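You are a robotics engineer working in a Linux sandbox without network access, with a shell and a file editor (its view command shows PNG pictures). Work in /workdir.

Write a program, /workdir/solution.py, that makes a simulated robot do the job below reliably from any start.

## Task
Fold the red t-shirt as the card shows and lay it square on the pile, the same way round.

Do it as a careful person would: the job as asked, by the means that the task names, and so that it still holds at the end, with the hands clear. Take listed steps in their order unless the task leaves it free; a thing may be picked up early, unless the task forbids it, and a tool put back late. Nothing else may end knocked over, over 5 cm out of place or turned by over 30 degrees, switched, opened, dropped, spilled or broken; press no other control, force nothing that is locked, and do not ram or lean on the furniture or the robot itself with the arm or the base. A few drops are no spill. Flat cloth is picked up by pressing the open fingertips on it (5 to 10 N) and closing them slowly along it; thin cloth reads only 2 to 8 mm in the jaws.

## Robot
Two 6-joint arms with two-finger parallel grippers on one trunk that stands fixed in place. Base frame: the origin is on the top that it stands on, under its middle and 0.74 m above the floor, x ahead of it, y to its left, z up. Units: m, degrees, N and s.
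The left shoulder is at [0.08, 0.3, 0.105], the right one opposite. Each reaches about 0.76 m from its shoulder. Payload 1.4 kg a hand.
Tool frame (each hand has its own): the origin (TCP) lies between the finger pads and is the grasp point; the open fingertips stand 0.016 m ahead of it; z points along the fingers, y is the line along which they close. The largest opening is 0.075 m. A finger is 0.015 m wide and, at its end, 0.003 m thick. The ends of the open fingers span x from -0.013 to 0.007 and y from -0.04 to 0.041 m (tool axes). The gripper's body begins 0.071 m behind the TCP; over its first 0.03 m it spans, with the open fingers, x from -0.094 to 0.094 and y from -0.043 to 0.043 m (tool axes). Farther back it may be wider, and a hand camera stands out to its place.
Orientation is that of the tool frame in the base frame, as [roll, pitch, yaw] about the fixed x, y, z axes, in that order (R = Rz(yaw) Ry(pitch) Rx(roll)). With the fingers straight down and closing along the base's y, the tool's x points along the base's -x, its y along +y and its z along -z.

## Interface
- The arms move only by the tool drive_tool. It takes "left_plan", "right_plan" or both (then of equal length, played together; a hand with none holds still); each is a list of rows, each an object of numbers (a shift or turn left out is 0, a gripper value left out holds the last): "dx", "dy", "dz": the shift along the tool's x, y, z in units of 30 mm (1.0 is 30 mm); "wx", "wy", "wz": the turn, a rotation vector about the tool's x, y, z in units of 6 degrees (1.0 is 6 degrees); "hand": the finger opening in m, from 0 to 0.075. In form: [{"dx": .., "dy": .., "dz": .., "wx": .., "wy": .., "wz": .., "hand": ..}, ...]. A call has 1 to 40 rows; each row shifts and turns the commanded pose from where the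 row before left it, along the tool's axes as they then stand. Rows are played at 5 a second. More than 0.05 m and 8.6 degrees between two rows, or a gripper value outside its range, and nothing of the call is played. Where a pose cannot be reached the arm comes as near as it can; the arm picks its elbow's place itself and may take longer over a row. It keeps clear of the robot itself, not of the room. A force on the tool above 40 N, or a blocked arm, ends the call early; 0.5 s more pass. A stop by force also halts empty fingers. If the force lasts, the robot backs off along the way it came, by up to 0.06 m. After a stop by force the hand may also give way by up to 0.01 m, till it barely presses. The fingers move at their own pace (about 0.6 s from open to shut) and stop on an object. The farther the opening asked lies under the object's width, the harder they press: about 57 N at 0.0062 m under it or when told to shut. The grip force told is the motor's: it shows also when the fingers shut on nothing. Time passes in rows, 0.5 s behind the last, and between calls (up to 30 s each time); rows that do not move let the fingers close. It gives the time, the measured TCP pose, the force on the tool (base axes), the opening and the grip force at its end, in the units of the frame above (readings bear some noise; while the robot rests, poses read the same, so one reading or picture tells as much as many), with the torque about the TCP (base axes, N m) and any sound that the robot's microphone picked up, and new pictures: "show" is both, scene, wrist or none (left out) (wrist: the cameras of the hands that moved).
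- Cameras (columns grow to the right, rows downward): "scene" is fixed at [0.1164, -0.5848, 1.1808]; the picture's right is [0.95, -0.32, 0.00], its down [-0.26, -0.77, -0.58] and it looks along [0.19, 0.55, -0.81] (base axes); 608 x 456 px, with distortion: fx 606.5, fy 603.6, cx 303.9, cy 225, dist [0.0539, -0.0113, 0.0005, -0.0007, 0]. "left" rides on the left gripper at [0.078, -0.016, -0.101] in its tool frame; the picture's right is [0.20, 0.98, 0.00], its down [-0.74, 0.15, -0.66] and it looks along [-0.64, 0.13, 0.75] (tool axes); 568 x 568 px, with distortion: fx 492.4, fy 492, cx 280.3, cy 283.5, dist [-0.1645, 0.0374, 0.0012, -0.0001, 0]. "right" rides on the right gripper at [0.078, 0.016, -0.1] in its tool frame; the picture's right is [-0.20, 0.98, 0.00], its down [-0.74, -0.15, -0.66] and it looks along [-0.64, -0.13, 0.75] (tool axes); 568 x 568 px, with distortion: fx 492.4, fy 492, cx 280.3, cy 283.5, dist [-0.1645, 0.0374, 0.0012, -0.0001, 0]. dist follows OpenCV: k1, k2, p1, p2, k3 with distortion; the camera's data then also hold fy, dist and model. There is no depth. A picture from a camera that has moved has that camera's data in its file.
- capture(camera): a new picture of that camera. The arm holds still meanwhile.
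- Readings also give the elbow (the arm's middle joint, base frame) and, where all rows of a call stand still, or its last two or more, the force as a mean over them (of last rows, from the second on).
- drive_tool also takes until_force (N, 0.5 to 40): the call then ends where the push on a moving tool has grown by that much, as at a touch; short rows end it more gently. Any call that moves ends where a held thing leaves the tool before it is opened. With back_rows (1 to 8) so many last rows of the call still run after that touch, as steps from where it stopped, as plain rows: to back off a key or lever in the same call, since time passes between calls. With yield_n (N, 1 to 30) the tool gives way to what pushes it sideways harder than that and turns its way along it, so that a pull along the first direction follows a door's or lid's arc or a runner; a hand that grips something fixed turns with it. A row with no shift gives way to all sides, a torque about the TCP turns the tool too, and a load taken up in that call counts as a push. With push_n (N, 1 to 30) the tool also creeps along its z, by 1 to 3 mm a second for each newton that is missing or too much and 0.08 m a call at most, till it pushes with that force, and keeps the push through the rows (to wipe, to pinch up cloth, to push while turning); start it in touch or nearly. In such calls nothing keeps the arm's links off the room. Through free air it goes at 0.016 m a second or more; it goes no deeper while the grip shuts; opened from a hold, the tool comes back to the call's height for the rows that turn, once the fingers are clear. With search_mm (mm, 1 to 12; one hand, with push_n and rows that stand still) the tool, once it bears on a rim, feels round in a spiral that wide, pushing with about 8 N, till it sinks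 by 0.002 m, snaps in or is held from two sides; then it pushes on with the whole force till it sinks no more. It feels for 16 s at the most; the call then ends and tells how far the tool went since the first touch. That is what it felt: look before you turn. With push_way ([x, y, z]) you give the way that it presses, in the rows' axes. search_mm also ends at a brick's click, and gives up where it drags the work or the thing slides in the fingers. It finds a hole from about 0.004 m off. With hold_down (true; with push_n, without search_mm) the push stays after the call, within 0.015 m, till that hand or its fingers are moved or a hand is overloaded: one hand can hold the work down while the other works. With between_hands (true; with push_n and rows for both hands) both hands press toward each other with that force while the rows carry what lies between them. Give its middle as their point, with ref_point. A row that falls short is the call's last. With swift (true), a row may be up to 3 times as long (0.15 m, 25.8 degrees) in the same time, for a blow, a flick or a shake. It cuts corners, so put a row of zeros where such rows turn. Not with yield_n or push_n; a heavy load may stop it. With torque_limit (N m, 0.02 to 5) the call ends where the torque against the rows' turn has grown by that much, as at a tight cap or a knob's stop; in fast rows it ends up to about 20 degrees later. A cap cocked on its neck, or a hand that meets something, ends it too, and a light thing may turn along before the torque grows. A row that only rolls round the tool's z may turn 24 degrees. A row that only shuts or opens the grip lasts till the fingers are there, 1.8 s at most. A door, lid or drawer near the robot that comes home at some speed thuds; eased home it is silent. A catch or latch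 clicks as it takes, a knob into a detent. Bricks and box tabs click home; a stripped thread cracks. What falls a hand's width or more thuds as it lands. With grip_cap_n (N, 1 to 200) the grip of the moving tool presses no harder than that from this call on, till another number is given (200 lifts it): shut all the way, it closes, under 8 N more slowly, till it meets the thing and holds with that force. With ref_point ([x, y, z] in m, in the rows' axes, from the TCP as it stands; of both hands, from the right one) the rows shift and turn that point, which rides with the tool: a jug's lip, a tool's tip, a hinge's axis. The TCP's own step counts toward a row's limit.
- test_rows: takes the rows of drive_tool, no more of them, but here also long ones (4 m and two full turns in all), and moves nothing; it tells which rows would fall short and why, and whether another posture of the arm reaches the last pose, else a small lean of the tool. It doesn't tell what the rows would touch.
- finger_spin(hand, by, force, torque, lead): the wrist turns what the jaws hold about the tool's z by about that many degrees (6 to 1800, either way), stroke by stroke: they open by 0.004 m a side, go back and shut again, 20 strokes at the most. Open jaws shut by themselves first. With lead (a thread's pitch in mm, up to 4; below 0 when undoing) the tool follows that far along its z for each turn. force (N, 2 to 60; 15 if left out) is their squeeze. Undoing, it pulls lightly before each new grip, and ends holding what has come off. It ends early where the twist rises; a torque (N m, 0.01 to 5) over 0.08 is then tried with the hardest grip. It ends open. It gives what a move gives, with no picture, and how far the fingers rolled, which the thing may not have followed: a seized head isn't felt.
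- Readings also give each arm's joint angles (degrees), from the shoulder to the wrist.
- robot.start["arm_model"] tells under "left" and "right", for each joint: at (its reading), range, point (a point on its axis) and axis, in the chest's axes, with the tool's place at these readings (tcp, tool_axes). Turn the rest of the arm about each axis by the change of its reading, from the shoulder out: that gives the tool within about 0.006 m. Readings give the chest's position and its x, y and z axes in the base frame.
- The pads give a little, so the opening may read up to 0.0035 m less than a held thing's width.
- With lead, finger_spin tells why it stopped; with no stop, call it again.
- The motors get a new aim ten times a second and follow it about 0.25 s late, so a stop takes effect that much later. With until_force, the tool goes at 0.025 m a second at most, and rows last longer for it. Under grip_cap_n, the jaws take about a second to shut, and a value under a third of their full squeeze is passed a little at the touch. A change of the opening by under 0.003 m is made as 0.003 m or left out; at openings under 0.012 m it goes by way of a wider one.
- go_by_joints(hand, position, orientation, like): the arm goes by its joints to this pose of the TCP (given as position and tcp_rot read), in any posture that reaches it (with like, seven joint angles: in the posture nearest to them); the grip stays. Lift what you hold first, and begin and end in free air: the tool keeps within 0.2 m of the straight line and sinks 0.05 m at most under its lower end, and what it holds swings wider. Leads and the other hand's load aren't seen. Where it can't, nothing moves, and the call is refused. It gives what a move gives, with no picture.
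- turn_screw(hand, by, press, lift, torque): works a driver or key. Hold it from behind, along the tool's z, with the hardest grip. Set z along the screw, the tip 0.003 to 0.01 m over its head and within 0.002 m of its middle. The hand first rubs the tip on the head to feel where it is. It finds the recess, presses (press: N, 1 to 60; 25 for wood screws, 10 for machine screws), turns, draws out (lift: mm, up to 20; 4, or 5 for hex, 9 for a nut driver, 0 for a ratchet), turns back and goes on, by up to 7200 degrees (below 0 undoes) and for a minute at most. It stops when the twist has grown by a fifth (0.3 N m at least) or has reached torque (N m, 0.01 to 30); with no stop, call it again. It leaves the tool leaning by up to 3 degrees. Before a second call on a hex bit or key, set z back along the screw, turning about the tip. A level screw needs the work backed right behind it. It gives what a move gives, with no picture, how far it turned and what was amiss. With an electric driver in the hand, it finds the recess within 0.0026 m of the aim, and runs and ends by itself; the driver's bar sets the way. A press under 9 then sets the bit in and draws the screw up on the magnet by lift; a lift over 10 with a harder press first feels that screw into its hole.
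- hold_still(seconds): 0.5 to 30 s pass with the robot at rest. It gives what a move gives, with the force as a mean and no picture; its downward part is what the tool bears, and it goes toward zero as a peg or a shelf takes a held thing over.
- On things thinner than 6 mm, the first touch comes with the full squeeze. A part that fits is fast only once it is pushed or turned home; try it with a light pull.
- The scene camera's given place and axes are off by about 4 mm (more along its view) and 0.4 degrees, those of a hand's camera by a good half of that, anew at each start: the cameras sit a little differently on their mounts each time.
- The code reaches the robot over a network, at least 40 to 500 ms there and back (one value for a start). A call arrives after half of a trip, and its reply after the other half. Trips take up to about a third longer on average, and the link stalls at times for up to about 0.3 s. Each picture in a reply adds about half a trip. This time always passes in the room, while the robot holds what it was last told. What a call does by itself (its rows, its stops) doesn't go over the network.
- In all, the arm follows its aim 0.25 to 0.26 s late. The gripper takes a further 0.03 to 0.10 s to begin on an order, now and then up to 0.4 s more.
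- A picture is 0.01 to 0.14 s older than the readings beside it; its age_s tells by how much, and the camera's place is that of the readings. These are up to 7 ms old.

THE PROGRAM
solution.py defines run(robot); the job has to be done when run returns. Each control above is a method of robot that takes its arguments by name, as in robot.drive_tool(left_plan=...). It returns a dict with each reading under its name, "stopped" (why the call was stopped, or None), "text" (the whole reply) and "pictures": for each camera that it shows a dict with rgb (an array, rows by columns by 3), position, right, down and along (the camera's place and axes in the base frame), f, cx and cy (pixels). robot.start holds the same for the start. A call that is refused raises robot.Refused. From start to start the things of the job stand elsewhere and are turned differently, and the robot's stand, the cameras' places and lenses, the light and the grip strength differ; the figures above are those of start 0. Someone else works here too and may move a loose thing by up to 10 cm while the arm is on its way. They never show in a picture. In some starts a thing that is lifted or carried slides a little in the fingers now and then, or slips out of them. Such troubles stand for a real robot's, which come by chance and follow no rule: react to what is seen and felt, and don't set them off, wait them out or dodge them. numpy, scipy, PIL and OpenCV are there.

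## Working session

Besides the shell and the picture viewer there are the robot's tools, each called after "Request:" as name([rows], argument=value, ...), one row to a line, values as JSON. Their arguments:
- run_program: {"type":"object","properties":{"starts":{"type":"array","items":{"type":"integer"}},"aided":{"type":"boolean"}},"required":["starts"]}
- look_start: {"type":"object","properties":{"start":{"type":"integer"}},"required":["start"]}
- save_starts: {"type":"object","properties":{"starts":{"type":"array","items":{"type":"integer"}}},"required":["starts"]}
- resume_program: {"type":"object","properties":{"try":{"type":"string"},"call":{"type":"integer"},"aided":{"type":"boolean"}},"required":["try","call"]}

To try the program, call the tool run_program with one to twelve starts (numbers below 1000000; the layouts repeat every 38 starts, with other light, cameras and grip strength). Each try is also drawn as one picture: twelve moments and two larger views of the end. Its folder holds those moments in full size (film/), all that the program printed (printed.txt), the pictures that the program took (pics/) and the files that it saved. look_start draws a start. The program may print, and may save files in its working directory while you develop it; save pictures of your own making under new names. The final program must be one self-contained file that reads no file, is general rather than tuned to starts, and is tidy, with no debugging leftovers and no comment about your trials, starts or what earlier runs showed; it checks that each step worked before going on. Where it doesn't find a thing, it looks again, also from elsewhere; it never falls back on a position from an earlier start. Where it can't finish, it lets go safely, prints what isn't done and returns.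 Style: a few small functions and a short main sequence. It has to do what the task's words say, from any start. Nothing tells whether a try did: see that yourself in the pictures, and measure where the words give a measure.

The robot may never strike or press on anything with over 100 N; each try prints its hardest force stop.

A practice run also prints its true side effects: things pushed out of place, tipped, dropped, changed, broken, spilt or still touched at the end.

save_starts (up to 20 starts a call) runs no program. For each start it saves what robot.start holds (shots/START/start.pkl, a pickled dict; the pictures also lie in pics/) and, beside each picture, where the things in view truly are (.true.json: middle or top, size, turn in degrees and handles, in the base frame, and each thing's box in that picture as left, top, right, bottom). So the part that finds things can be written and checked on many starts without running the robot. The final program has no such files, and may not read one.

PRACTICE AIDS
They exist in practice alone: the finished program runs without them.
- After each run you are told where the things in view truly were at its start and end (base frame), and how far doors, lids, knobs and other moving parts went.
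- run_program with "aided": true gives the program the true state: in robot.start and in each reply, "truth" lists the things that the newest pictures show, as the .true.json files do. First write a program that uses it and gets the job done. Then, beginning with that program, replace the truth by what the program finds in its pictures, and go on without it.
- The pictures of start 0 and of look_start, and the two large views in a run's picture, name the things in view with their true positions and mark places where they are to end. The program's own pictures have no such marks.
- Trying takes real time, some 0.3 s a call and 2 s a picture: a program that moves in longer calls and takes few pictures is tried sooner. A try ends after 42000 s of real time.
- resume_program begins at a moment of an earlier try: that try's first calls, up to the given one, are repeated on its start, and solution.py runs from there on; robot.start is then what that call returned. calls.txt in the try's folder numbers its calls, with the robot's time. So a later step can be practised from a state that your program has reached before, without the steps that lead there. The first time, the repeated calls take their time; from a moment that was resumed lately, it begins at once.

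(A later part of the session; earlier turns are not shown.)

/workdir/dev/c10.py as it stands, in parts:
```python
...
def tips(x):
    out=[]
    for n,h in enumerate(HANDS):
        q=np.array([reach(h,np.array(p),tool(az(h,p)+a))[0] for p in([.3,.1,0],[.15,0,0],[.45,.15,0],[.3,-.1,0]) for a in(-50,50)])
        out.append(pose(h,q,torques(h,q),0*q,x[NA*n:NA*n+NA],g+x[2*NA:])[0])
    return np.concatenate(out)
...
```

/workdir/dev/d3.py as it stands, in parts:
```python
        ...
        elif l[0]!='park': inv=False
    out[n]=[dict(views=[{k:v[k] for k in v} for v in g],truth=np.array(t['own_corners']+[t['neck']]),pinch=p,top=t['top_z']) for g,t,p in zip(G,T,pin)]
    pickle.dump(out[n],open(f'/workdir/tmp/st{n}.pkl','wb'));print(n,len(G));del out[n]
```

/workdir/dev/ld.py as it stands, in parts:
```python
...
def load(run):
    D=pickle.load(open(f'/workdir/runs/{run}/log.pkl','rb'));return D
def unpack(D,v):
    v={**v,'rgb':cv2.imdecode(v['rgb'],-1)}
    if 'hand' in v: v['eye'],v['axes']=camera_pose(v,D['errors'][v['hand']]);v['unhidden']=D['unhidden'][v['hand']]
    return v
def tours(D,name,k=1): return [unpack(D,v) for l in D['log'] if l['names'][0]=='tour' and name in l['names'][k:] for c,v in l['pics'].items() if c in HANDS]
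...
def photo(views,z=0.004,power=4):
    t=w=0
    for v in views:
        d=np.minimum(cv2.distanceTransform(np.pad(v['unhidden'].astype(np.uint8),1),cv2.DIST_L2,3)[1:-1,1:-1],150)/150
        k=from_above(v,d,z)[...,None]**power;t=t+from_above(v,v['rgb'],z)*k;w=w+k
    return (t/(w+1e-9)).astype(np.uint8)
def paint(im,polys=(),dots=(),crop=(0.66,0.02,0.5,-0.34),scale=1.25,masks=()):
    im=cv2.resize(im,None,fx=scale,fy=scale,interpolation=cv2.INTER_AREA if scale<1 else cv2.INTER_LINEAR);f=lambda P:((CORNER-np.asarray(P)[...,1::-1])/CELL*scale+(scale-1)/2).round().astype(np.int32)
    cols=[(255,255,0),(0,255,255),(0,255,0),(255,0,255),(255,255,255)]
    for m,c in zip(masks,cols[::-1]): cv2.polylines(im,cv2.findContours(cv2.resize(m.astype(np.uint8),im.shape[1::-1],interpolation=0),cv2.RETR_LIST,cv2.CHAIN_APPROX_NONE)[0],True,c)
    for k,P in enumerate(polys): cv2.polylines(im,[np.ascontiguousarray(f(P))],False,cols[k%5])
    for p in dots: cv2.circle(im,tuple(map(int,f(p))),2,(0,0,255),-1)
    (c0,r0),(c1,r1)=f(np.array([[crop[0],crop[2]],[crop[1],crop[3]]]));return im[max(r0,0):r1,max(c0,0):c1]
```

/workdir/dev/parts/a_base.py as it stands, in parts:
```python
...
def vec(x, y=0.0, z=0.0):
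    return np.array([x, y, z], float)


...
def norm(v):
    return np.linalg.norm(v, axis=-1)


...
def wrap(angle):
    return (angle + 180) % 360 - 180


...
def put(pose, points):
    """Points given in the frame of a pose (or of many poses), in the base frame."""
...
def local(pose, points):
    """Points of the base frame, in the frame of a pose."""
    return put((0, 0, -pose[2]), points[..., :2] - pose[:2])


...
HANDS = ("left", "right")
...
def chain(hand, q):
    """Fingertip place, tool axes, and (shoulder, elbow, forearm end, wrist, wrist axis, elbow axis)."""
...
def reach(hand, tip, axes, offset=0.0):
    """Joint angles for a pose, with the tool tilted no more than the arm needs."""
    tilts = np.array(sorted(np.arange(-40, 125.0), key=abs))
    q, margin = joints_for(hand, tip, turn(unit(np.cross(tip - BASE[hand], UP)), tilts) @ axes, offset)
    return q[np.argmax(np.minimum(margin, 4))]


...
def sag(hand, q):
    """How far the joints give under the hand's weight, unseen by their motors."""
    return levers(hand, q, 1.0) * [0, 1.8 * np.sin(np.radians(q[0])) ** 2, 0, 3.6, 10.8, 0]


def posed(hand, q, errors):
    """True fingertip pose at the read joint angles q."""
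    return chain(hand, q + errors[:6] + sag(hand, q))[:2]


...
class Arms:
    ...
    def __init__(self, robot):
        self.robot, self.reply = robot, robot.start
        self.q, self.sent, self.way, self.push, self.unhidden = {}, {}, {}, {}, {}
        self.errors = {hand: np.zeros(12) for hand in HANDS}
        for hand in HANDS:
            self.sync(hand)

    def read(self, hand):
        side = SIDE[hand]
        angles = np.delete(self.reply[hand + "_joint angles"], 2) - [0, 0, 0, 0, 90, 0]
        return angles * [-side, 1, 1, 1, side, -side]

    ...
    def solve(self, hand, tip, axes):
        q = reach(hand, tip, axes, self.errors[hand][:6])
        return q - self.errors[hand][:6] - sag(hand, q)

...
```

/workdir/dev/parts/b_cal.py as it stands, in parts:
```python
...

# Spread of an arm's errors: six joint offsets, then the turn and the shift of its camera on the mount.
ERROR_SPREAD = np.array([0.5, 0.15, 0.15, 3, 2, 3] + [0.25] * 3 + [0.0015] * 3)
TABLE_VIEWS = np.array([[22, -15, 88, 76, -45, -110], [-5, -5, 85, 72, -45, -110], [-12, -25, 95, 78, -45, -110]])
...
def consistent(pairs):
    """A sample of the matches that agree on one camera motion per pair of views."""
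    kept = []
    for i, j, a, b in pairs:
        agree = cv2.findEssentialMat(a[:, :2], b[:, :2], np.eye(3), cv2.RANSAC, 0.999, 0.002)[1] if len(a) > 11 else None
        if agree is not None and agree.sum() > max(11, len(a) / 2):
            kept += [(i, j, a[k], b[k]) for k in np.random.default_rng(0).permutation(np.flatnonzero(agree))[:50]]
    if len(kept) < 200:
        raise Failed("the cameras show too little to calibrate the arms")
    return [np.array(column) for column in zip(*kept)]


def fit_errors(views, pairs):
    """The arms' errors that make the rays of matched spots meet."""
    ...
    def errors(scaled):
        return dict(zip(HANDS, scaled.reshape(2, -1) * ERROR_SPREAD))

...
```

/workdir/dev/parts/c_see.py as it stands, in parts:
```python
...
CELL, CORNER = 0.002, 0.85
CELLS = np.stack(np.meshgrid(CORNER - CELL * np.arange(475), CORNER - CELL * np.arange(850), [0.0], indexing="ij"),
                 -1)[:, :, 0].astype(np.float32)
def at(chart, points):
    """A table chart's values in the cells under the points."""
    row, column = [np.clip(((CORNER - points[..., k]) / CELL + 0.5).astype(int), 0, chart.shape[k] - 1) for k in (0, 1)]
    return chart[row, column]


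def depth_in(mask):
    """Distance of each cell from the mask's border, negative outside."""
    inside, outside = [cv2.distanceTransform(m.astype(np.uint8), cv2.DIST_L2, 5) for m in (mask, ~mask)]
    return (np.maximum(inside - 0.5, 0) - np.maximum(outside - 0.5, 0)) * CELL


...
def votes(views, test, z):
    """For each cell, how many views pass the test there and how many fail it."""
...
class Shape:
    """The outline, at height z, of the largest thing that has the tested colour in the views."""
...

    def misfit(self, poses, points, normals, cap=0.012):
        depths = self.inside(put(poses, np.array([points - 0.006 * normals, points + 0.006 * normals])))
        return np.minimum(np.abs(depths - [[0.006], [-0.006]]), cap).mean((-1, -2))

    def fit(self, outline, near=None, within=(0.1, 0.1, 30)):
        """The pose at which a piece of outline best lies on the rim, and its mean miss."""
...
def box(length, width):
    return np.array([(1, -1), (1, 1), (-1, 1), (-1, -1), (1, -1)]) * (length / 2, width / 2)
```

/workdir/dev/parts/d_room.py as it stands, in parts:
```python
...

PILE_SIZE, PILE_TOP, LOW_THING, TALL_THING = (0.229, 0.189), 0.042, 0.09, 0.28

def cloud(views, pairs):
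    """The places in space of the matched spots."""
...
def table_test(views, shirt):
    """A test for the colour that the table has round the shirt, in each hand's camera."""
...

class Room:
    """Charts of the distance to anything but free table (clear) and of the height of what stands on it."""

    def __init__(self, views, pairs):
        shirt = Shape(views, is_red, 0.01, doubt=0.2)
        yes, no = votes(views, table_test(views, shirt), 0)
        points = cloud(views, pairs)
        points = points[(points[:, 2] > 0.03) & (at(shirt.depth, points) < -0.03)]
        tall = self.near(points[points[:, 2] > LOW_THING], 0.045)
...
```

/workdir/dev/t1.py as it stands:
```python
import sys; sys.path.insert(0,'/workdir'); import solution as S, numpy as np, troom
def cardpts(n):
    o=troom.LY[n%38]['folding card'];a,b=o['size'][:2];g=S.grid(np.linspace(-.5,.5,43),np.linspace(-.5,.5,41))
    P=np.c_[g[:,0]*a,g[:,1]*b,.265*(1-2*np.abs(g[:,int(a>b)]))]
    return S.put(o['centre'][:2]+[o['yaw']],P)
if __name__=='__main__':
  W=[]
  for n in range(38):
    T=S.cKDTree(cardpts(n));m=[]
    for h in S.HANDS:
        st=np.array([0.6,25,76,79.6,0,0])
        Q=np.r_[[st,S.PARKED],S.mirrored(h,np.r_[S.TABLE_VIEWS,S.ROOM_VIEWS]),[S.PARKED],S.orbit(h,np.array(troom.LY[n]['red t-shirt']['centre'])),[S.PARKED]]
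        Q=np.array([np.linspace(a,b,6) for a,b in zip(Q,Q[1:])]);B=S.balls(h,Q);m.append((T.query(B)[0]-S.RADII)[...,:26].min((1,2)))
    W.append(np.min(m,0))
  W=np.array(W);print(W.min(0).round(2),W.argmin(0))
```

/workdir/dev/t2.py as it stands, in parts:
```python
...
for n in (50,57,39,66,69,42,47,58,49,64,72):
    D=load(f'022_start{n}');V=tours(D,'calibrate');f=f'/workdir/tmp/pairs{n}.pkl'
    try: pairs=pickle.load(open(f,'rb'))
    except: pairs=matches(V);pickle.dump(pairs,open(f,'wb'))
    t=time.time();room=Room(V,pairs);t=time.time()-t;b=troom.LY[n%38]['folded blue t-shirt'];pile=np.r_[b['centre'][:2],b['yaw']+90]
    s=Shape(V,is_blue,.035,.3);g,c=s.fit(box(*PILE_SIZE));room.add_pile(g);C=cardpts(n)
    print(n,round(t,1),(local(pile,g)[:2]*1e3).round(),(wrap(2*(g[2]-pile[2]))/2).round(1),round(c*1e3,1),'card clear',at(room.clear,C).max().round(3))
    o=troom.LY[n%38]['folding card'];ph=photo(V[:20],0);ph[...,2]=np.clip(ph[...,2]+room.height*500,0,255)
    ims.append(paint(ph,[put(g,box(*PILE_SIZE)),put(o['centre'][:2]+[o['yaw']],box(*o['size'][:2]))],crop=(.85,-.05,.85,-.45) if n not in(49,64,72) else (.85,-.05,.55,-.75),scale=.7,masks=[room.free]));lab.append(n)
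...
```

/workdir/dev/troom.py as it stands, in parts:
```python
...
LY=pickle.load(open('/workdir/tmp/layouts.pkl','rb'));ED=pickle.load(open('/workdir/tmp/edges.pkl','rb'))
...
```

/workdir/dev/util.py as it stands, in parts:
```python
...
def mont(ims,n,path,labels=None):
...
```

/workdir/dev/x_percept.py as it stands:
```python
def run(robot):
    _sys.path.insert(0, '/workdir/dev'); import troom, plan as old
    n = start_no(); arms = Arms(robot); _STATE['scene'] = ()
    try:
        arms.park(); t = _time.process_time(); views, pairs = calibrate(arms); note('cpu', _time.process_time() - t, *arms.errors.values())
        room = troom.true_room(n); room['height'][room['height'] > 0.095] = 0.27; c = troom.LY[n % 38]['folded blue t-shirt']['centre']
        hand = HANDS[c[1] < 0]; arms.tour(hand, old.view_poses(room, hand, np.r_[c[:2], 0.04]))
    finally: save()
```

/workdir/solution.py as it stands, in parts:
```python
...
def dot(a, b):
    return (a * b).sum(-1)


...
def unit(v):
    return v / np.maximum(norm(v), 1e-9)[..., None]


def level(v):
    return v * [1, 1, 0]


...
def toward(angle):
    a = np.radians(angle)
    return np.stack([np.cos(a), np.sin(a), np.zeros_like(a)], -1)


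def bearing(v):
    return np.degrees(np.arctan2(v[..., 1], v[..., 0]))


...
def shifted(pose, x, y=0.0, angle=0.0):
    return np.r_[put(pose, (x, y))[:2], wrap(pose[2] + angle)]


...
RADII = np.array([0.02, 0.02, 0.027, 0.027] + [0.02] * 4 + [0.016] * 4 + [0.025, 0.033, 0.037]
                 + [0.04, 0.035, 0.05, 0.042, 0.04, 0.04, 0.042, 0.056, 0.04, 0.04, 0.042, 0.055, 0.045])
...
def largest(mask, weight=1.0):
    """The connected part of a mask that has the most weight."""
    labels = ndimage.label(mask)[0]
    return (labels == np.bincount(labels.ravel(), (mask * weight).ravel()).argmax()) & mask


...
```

View /workdir/tmp/t.png

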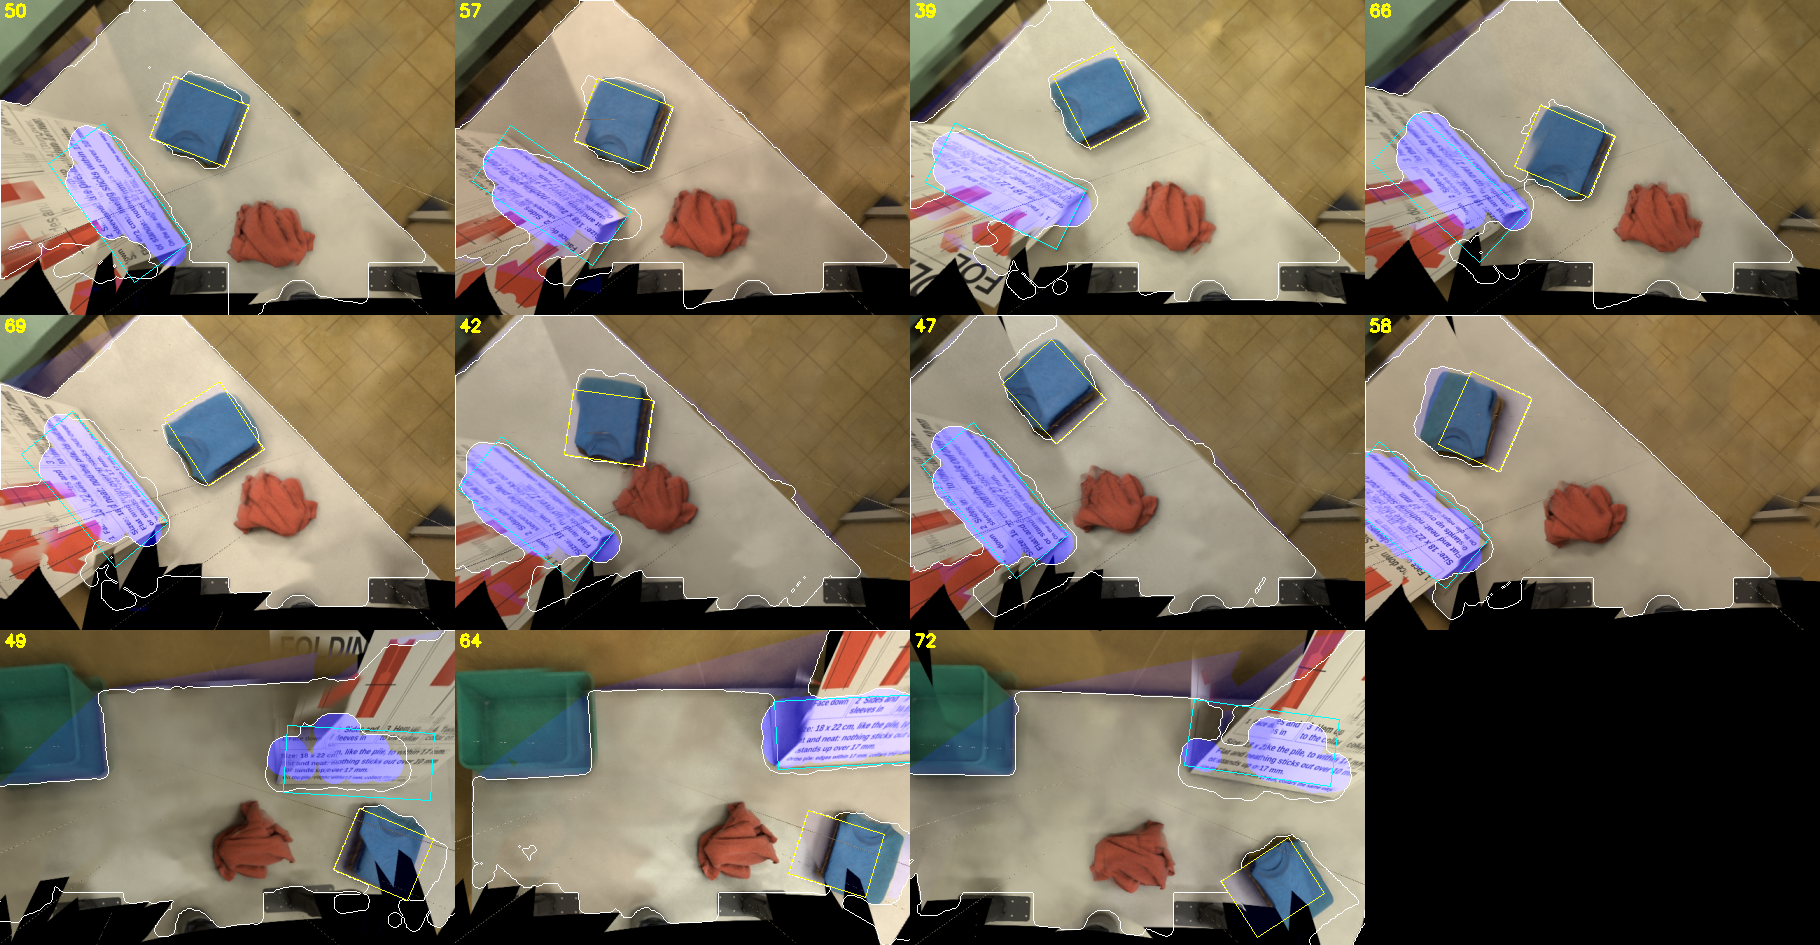

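```bash
cd /workdir/dev; cat > t3.py <<'E'
from ld import *
ims=[];lab=[]
for n in (50,57,39,66,69,42,47,58,49,64,72):
    D=load(f'022_start{n}');b=troom.LY[n%38]['folded blue t-shirt'];pile=np.r_[b['centre'][:2],b['yaw']+90]
    V=tours(D,'calibrate');pairs=pickle.load(open(f'/workdir/tmp/pairs{n}.pkl','rb'));P=cloud(V,pairs);o=troom.LY[n%38]['folding card']
    L=local(np.array(o['centre'][:2]+[o['yaw']]),P);k=(P[:,2]>.02)&(P[:,2]<.25)&(np.abs(L[:,0])<.2)&(np.abs(L[:,1])<.14);r=L[k,1]+.0965*(1-P[k,2]/.265)
    h=P[norm(P[:,:2]-troom.LY[n%38]['red t-shirt']['centre'][:2])<.08]
    print(n,'card res',k.sum(),np.percentile(r*1e3,[20,50,80]).round(),'heap z',np.percentile(h[:,2]*1e3,[5,50,95]).round(),[(e/ERROR_SPREAD).round().astype(int).tolist() for e in D['errors'].values()])
    W=[v for l in D['log'] if l['names'][:2]==['tour','run'] for v in l['pics'].values()]
    if not W or n==72: continue
    W=[unpack(D,v) for v in W];s=Shape(W,is_blue,.038);g,c=s.fit(box(*PILE_SIZE));print('    pile',(local(pile,g)[:2]*1e3).round(),(wrap(2*(g[2]-pile[2]))/2).round(1),round(c*1e3,1))
    ims.append(paint(photo(W,.042),[s.rim,put(pile,box(*PILE_SIZE))],crop=(pile[0]+.18,pile[0]-.18,pile[1]+.18,pile[1]-.18),scale=2));lab.append(n)
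mont(ims,5,'/workdir/tmp/t.png',lab)
E
python3 t3.py
```

```text
50 card res 2670 [12. 19. 27.] heap z [36. 59. 74.] [[1, 1, 1, 0, -1, 0, -1, 1, 0, 0, 1, 1], [0, 0, 0, 0, 1, 0, 0, 0, 0, 0, 1, -1]]
    pile [ 6. 35.] 89.9 6.2
57 card res 1158 [27. 37. 51.] heap z [31. 61. 75.] [[3, 0, 0, 1, 0, 0, 1, 0, 0, 1, 0, -1], [3, 0, 0, 0, 0, 0, 1, 0, -1, 1, 1, -2]]
    pile [17. 21.] -89.0 6.3
39 card res 1101 [13. 21. 31.] heap z [39. 66. 74.] [[2, 2, 1, 0, -2, 0, 1, 0, 0, 0, 0, -1], [0, 1, 1, 0, 0, 0, 1, -1, -1, 0, 0, 0]]
    pile [-1. 42.] 89.7 5.8
66 card res 1191 [-21. -15.  -3.] heap z [38. 65. 75.] [[-4, 0, 1, -1, -1, -1, 0, 0, 1, 1, -2, -1], [-6, 0, 0, 1, 1, 0, 2, 0, 0, -1, 0, 0]]
    pile [-14.  50.] 86.5 6.4
69 card res 1172 [ 2.  9. 23.] heap z [33. 63. 69.] [[-1, 1, 0, -1, -1, -1, 1, 0, 0, 0, 0, -1], [0, 0, 0, 0, -1, -2, 1, 0, 0, 0, 0, 2]]
    pile [ -7. -31.] -87.8 5.7
42 card res 2334 [23. 32. 46.] heap z [30. 52. 70.] [[2, 1, 0, 1, 0, 0, 0, 0, 0, -1, 1, 2], [3, 0, 0, -1, 0, -1, 0, 0, -1, -2, 2, -1]]
    pile [ 9. 22.] -89.5 6.3
47 card res 3725 [16. 26. 38.] heap z [30. 53. 69.] [[1, 0, 0, 0, 0, -1, 0, 0, 0, 4, -2, -2], [2, -1, 0, 0, -1, -1, 0, 0, -1, 0, 2, -3]]
    pile [ 11. -28.] -86.3 5.8
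58 card res 2158 [26. 35. 44.] heap z [37. 67. 73.] [[3, 2, -1, 1, 0, 0, 0, 1, 1, 0, 0, 0], [3, 2, 1, -1, 0, 1, 1, -1, 0, -3, 0, -1]]
    pile [ 21. -36.] -85.7 5.8
49 card res 629 [39. 52. 90.] heap z [37. 66. 75.] [[8, 0, -1, 1, 0, -1, 2, 0, 0, 2, -1, -1], [5, 0, 0, -2, 0, -1, 0, 0, 0, 1, 0, 1]]
    pile [33. 46.] -88.4 7.2
64 card res 3648 [17. 24. 34.] heap z [30. 57. 71.] [[0, 0, 0, 0, 0, -1, 0, 0, 0, 0, 0, 0], [0, 1, 1, -1, 0, -1, 0, 0, 0, 1, 0, -1]]
    pile [-4. 41.] 89.8 6.3
72 card res 1122 [-16.  -8.  -1.] heap z [48. 69. 77.] [[-5, -2, -1, 0, 0, -1, 0, 0, 0, 1, -1, -3], [-5, 1, 2, 2, 0, 0, 1, 0, 0, -1, -1, 2]]
```

View /workdir/tmp/t.png

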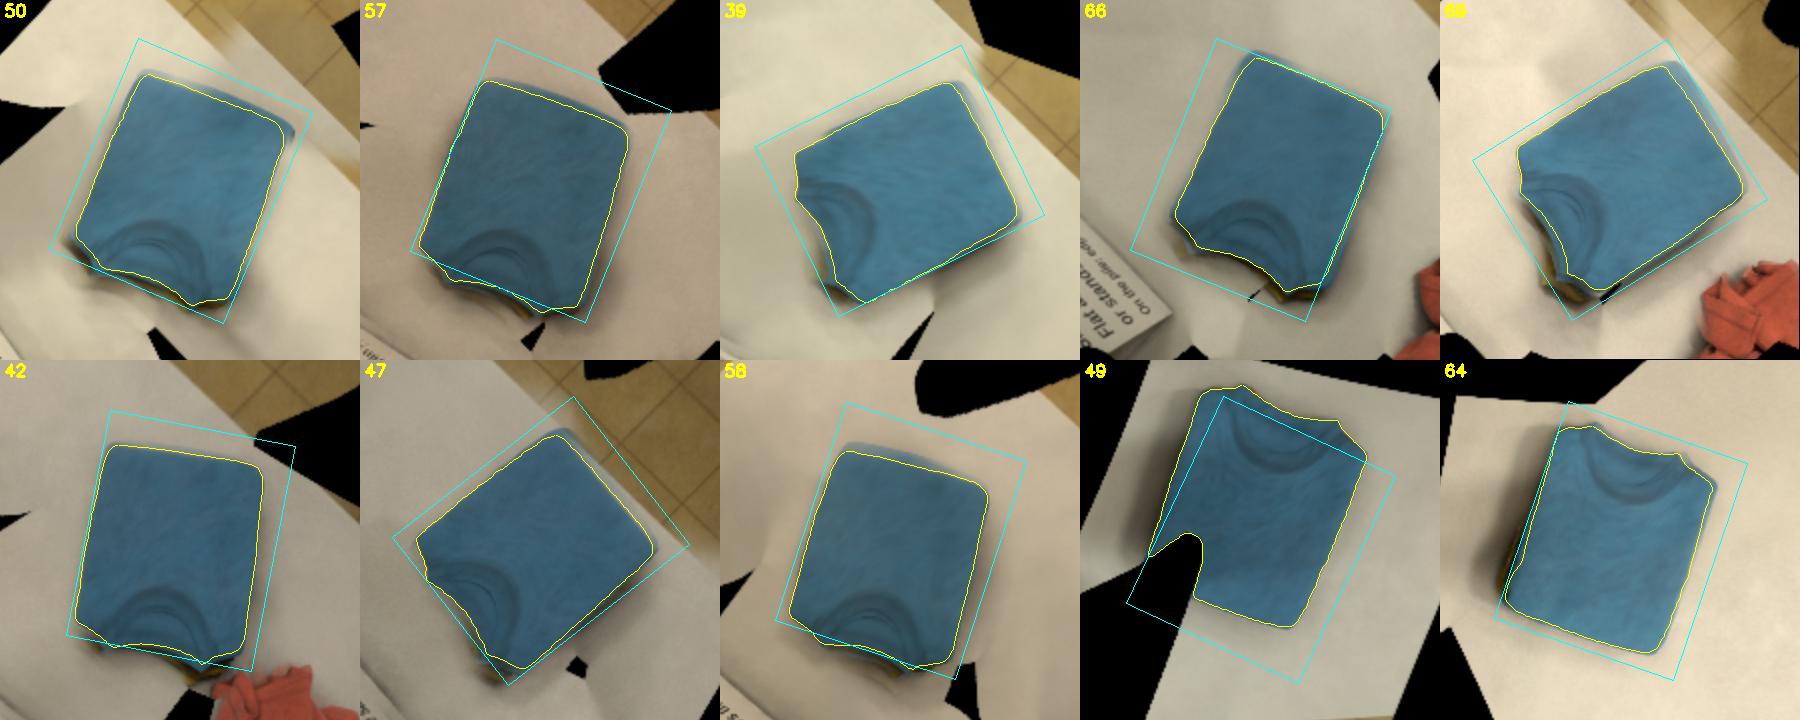

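```bash
cd /workdir/dev; python3 - <<'E'
p='parts/b_cal.py';s=open(p).read()
s=s.replace('''# Spread of an arm's errors: six joint offsets, then the turn and the shift of its camera on the mount.
ERROR_SPREAD = np.array([0.5, 0.15, 0.15, 3, 2, 3] + [0.25] * 3 + [0.0015] * 3)''','''# Spread of an arm's errors: six joint offsets, the turn and the shift of its camera, the shift of its foot.
ERROR_SPREAD = np.array([0.5, 0.15, 0.15, 3, 2, 3] + [0.25] * 3 + [0.0015] * 3 + [0.008] * 2)''')
open(p,'w').write(s)
p='parts/a_base.py';s=open(p).read()
s=s.replace('''    return chain(hand, q + errors[:6] + sag(hand, q))[:2]''','''    tip, axes, _ = chain(hand, q + errors[:6] + sag(hand, q))
    return tip + vec(*errors[12:]), axes''').replace('np.zeros(12) for hand','np.zeros(14) for hand').replace('q = reach(hand, tip, axes, self.errors[hand][:6])','q = reach(hand, tip - vec(*self.errors[hand][12:]), axes, self.errors[hand][:6])')
open(p,'w').write(s)
E
cat > t4.py <<'E'
from ld import *
for n in (50,57,39,66,69,42,47,58,49,64,72):
    D=load(f'022_start{n}');D['errors']={h:np.zeros(14) for h in HANDS};V=tours(D,'calibrate');pairs=pickle.load(open(f'/workdir/tmp/pairs{n}.pkl','rb'))
    D['errors']=fit_errors(V,pairs);pickle.dump(D,open(f'/workdir/runs/022_start{n}/log.pkl','wb'));print(n,[(e[12:]*1e3).round().tolist() for e in D['errors'].values()],end=' ')
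E
python3 t4.py; python3 t3.py; python3 -c "
import troom;print(troom.LY[12]['folded blue t-shirt'])"
```

```text
50 [[1.0, 2.0], [-1.0, -2.0]] 57 [[8.0, 0.0], [-8.0, -0.0]] 39 [[3.0, 2.0], [-3.0, -2.0]] 66 [[-13.0, 3.0], [13.0, -3.0]] 69 [[-1.0, -1.0], [1.0, 1.0]] 42 [[7.0, -2.0], [-7.0, 2.0]] 47 [[4.0, -2.0], [-4.0, 2.0]] 58 [[7.0, -1.0], [-7.0, 1.0]] 49 [[19.0, -3.0], [-19.0, 3.0]] 64 [[1.0, 2.0], [-1.0, -2.0]] 72 [[-12.0, 1.0], [12.0, -1.0]] 50 card res 2672 [11. 18. 27.] heap z [36. 60. 73.] [[1, 1, 0, 0, -1, 0, -1, 1, 0, 0, 1, 1, 0, 0], [0, 0, 0, 0, 1, 0, 0, 0, 0, 0, 1, -1, 0, 0]]
    pile [ 5. 33.] 89.8 6.1
57 card res 1198 [15. 23. 36.] heap z [33. 62. 75.] [[1, 0, 0, 1, 0, 0, 0, 0, 0, 1, 0, -1, 1, 0], [0, 0, 0, 0, 0, 0, 1, 0, -1, 0, 1, -2, -1, 0]]
    pile [ 6. 28.] -89.9 6.2
39 card res 1100 [ 8. 15. 24.] heap z [39. 66. 73.] [[1, 2, 1, 0, -2, 0, 1, 0, 0, 1, 0, -1, 0, 0], [-1, 1, 0, 0, 0, 0, 1, -1, -1, 1, 0, 1, 0, 0]]
    pile [-7. 40.] 89.3 5.8
66 card res 1192 [ 2. 10. 25.] heap z [36. 65. 73.] [[0, 0, 0, -1, -1, -1, 1, 0, 1, 1, -2, -2, -2, 0], [-1, 1, 0, 1, 1, 0, 2, 0, 0, 0, 0, 0, 2, 0]]
    pile [ -2. -28.] -87.6 6.6
69 card res 1153 [ 4. 11. 26.] heap z [32. 63. 70.] [[0, 0, 0, -1, -1, -1, 1, 0, 0, 0, 0, -1, 0, 0], [0, 0, 0, 0, -1, -2, 1, 0, 0, 0, 0, 2, 0, 0]]
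    pile [ -5. -31.] -87.6 5.7
42 card res 2362 [11. 19. 31.] heap z [32. 54. 71.] [[0, 1, 1, 1, 0, 0, 0, 0, 0, -1, 1, 1, 1, 0], [1, 0, 0, -1, 0, -1, 0, 0, -1, -2, 1, -1, -1, 0]]
    pile [  2. -28.] -87.6 6.2
47 card res 3794 [10. 20. 30.] heap z [31. 54. 70.] [[0, 0, 0, 0, 0, -1, 0, 0, 0, 4, -2, -2, 1, 0], [0, -1, 0, 0, -1, -1, 0, 0, 0, 0, 1, -3, -1, 0]]
    pile [  2. -27.] -87.3 5.8
58 card res 2104 [12. 20. 29.] heap z [39. 67. 73.] [[0, 2, -1, 1, 0, 0, 0, 1, 1, 0, 0, 0, 1, 0], [0, 2, 1, -1, 0, 1, 2, -1, 0, -3, -1, -1, -1, 0]]
    pile [  6. -29.] -86.9 5.8
49 card res 767 [17. 27. 40.] heap z [39. 66. 76.] [[1, 0, 0, 1, 0, -1, 2, 0, 0, 3, 0, -2, 2, 0], [0, -1, 0, -2, 0, -1, 0, 0, 0, 0, 0, 1, -2, 0]]
    pile [ 2. 29.] 89.0 7.2
64 card res 3640 [16. 23. 33.] heap z [30. 56. 71.] [[0, 0, 0, 0, 0, -1, 0, 0, 0, 0, 0, 1, 0, 0], [0, 1, 1, -1, 0, -1, 0, 0, 0, 1, 0, -1, 0, 0]]
    pile [-6. 39.] -89.5 6.3
72 card res 1112 [-6.  4. 16.] heap z [48. 69. 77.] [[-1, -2, -1, 0, 0, -1, 0, 0, 0, 1, -1, -2, -1, 0], [0, 2, 2, 2, 0, 0, 1, 0, 0, -1, -1, 2, 1, 0]]
{'name': 'folded blue t-shirt', 'centre': [0.501, 0.257, 0.031], 'size': [0.189, 0.229, 0.021], 'yaw': 67.0, 'tilt': 0, 'foot_top_z': [0.021, 0.042], 'box': [-15, 64, 398, 447]}
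```

View /workdir/tmp/t.png

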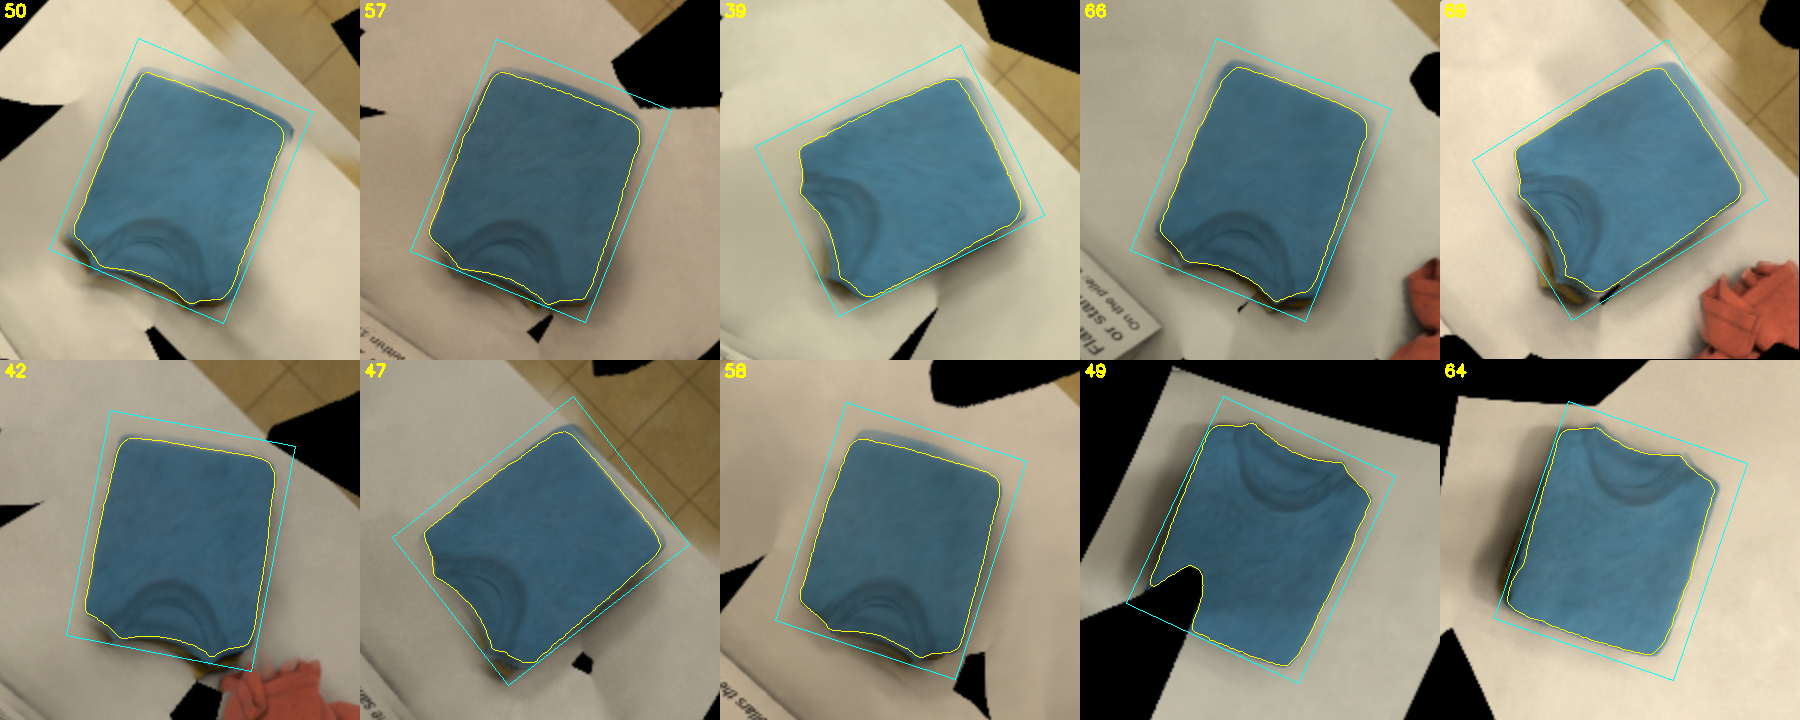

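```bash
cd /workdir/dev; python3 - <<'E'
p='parts/d_room.py';s=open(p).read()
a=s.index('class Room:')
s=s[:a]+'''def card_heights(points):
    """A chart of the standing card, a tent whose front is the steep plane that most points lie on."""
    points = points[points[:, 2] < CARD_HEIGHT]
    if len(points) < 50:
        return np.zeros(CELLS.shape[:2])
    a, b, c = points[np.random.default_rng(0).integers(len(points), size=(3, 300))]
    normals = unit(np.cross(b - a, c - a))
    on = (np.abs(normals @ points.T - dot(normals, a)[:, None]) < 0.008) & (np.abs(np.abs(normals[:, 2:]) - 0.35) < 0.2)
    front = points[on[on.sum(1).argmax()]]
    if len(front) < 50:
        return np.zeros(CELLS.shape[:2])
    normal = np.linalg.svd(front - front.mean(0), full_matrices=False)[2][-1]
    normal *= np.sign(normal[2])
    run = normal[2] / norm(normal[:2])
    foot = np.r_[(front.mean(0) + unit(level(normal)) * run * front[:, 2].mean())[:2], bearing(-normal)]
    left, right = np.percentile(local(foot, front)[:, 1], [0.5, 99.5]) + [-0.035, 0.035]
    x, y, _ = np.moveaxis(local(foot, CELLS), -1, 0)
    heights = np.clip(CARD_HEIGHT - (np.abs(x - CARD_HEIGHT * run) - 0.01) / run, 0, CARD_HEIGHT)
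    return heights * ((left < y) & (y < right))


class Room:
    """Charts of the distance to anything but free table (clear) and of the height of what stands on it."""

    def __init__(self, views, pairs):
        shirt = Shape(views, is_red, 0.01, doubt=0.2)
        yes, no = votes(views, table_test(views, shirt), 0)
        points = cloud(views, pairs)
        card = card_heights(points[(points[:, 2] > 0.01) & (at(shirt.depth, points) < -0.03)])
        x, y = CELLS[..., 0], np.abs(CELLS[..., 1])
        robot = (np.hypot(x, y) < 0.05) | ((x < 0.1) & (np.abs(y - 0.3) < 0.1))
        free = ((yes > no + 0.5) | (shirt.depth > -0.03)) & (card == 0) & ~robot
        self.free = largest(depth_in(depth_in(free) > 0.02) > -0.02, shirt.mask + 1e-6)
        hull = cv2.convexHull(cv2.findNonZero(self.free.astype(np.uint8)))
        table = cv2.fillPoly(np.zeros(x.shape, np.uint8), [hull], 1) > 0
        things = table & ~self.free & (no > 1) & (depth_in(robot) < -0.03) & (depth_in(card > 0) < -0.02)
        self.fixed = np.maximum(card, LOW_THING * (things & (Shape(views, is_blue, 0.02, doubt=1).depth < -0.06)))
        self.height, self.clear, self.pile = self.fixed, depth_in(self.free), None

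    def set_pile(self, pile):
        under = (np.abs(local(pile, CELLS)[..., :2]) < np.divide(PILE_SIZE, 2)).all(-1)
        self.height, self.clear = np.maximum(self.fixed, PILE_TOP * under), depth_in(self.free & ~under)
        self.pile = pile

    def crowding(self, points, margin):
        """Cost of points that have less than margin of free table round them, summed over the last axis."""
        return ((np.clip(margin - at(self.clear, points), 0, 0.12) / 0.025) ** 2).sum(-1)

    def headroom(self, centres):
        """How far the balls of a hand and its forearm stay above what stands on the table."""
        reach_out = RADII[4:21, None, None] * toward(np.arange(0, 360, 90.0)).astype(np.float32) * 0.7
        below = at(self.height, centres[..., 4:21, None, :] + reach_out).max(-1)
        return (centres[..., 4:21, 2] - RADII[4:21] - below).min(-1)


'''
s=s.replace("PILE_SIZE, PILE_TOP, LOW_THING, TALL_THING = (0.229, 0.189), 0.042, 0.09, 0.28","""PILE_SIZE, PILE_TOP, LOW_THING, CARD_HEIGHT = (0.22, 0.18), 0.042, 0.09, 0.27
PILE_OUTLINE = [(-0.104, 0.081), (-0.104, -0.081), (0.092, -0.081), (0.106, -0.05), (0.095, -0.025), (0.092, 0),
                (0.095, 0.025), (0.106, 0.05), (0.092, 0.081), (-0.104, 0.081)]""")
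open(p,'w').write(s)
p='parts/c_see.py';s=open(p).read()
s=s.replace('''    def misfit(self''','''    def tips(self, radius=0.03):
        """The rim's corners and the directions in which they point."""
        cells = CELLS[self.mask]
        round_ = [cells[near] for near in cKDTree(cells).query_ball_point(self.rim, radius)]
        share = np.array([len(near) for near in round_]) * CELL ** 2 / (np.pi * radius ** 2)
        corners = np.flatnonzero((share == ndimage.minimum_filter1d(share, 31, mode="wrap")) & (share < 0.42))
        return self.rim[corners], unit(self.rim[corners] - [round_[k].mean(0) for k in corners]), share[corners]

    def misfit(self''')
open(p,'w').write(s)
E
cat > t2.py <<'E'
from ld import *
from t1 import cardpts
ims=[];lab=[];im2=[]
for n in (50,57,39,66,69,42,47,58,49,64,72):
    D=load(f'022_start{n}');V=tours(D,'calibrate');pairs=pickle.load(open(f'/workdir/tmp/pairs{n}.pkl','rb'))
    room=Room(V,pairs);b=troom.LY[n%38]['folded blue t-shirt'];pile=np.r_[b['centre'][:2],b['yaw']+90]
    W=[unpack(D,v) for l in D['log'] if l['names'][:2]==['tour','run'] for v in l['pics'].values()] if n!=72 else V
    s=Shape(W,is_blue,.035);g,c=s.fit(PILE_OUTLINE);c2=s.fit(PILE_OUTLINE,shifted(g,0,0,180),(.01,.01,3))[1];room.set_pile(g);C=cardpts(n)
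    g0,c0=Shape(V,is_blue,.035,.3).fit(PILE_OUTLINE)
    print(n,(local(pile,g)[:2]*1e3).round(),wrap(g[2]-pile[2]).round(1),round(c*1e3,1),round(c2*1e3,1),'far',(local(pile,g0)[:2]*1e3).round(),wrap(g0[2]-pile[2]).round(1),round(c0*1e3,1),'card clear',at(room.clear,C).max().round(3))
    o=troom.LY[n%38]['folding card'];ph=photo(V[:20],0);ph[...,2]=np.clip(ph[...,2]+room.height*500,0,255)
    ims.append(paint(ph,[put(g,PILE_OUTLINE),put(o['centre'][:2]+[o['yaw']],box(*o['size'][:2]))],crop=(.8,0,.8,-.4) if n not in(49,64,72) else (.8,0,.45,-.75),scale=.6,masks=[room.free]));lab.append(n)
    pickle.dump(room.__dict__,open(f'/workdir/tmp/room{n}.pkl','wb'))
    s=Shape(V,is_red,.008);P,O,sh=s.tips();t=troom.LY[n%38]['red t-shirt'];c=t['centre']
    im=paint(photo(V[20:],.02),[s.rim]+[[p,p+o*(.45-w)*.15] for p,o,w in zip(P,O,sh)],t['own_corners'][2:],crop=(c[0]+.15,c[0]-.15,c[1]+.15,c[1]-.15),scale=2);im2.append(im)
mont(ims,4,'/workdir/tmp/t.png',lab);mont(im2,6,'/workdir/tmp/t2.png',lab)
E
cat parts/*.py harness.py x_percept.py > ../solution.py; python3 t2.py
```

```text
50 [9. 2.] 1.8 3.0 3.8 far [2. 7.] -179.1 3.2 card clear 0.002
57 [10. -2.] 1.4 3.3 4.0 far [7. 7.] 4.9 5.0 card clear 0.028
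39 [-1.  9.] 2.3 3.5 3.9 far [-2. 18.] 2.0 6.0 card clear 0.001
66 [2. 4.] 0.6 2.4 3.3 far [-0.  9.] 2.0 3.1 card clear 0.035
69 [-0.  0.] 1.3 3.9 4.2 far [-6.  7.] 0.8 4.6 card clear 0.038
42 [5. 2.] 1.1 3.1 3.8 far [21. 12.] 0.6 4.6 card clear -0.003
47 [5. 5.] 2.2 2.9 3.7 far [ 8. 29.] 3.3 5.1 card clear 0.007
58 [7. 3.] 2.2 3.6 4.0 far [14. 51.] 85.5 7.8 card clear -0.003
49 [-4. -5.] -0.5 5.4 5.5 far [ 3. 11.] 4.6 6.3 card clear 0.061
64 [0. 7.] 2.6 2.7 3.5 far [ 1. 13.] 3.0 4.7 card clear 0.001
72 [15. 25.] 92.8 6.7 7.2 far [-5.  8.] -0.0 4.7 card clear -0.013
```

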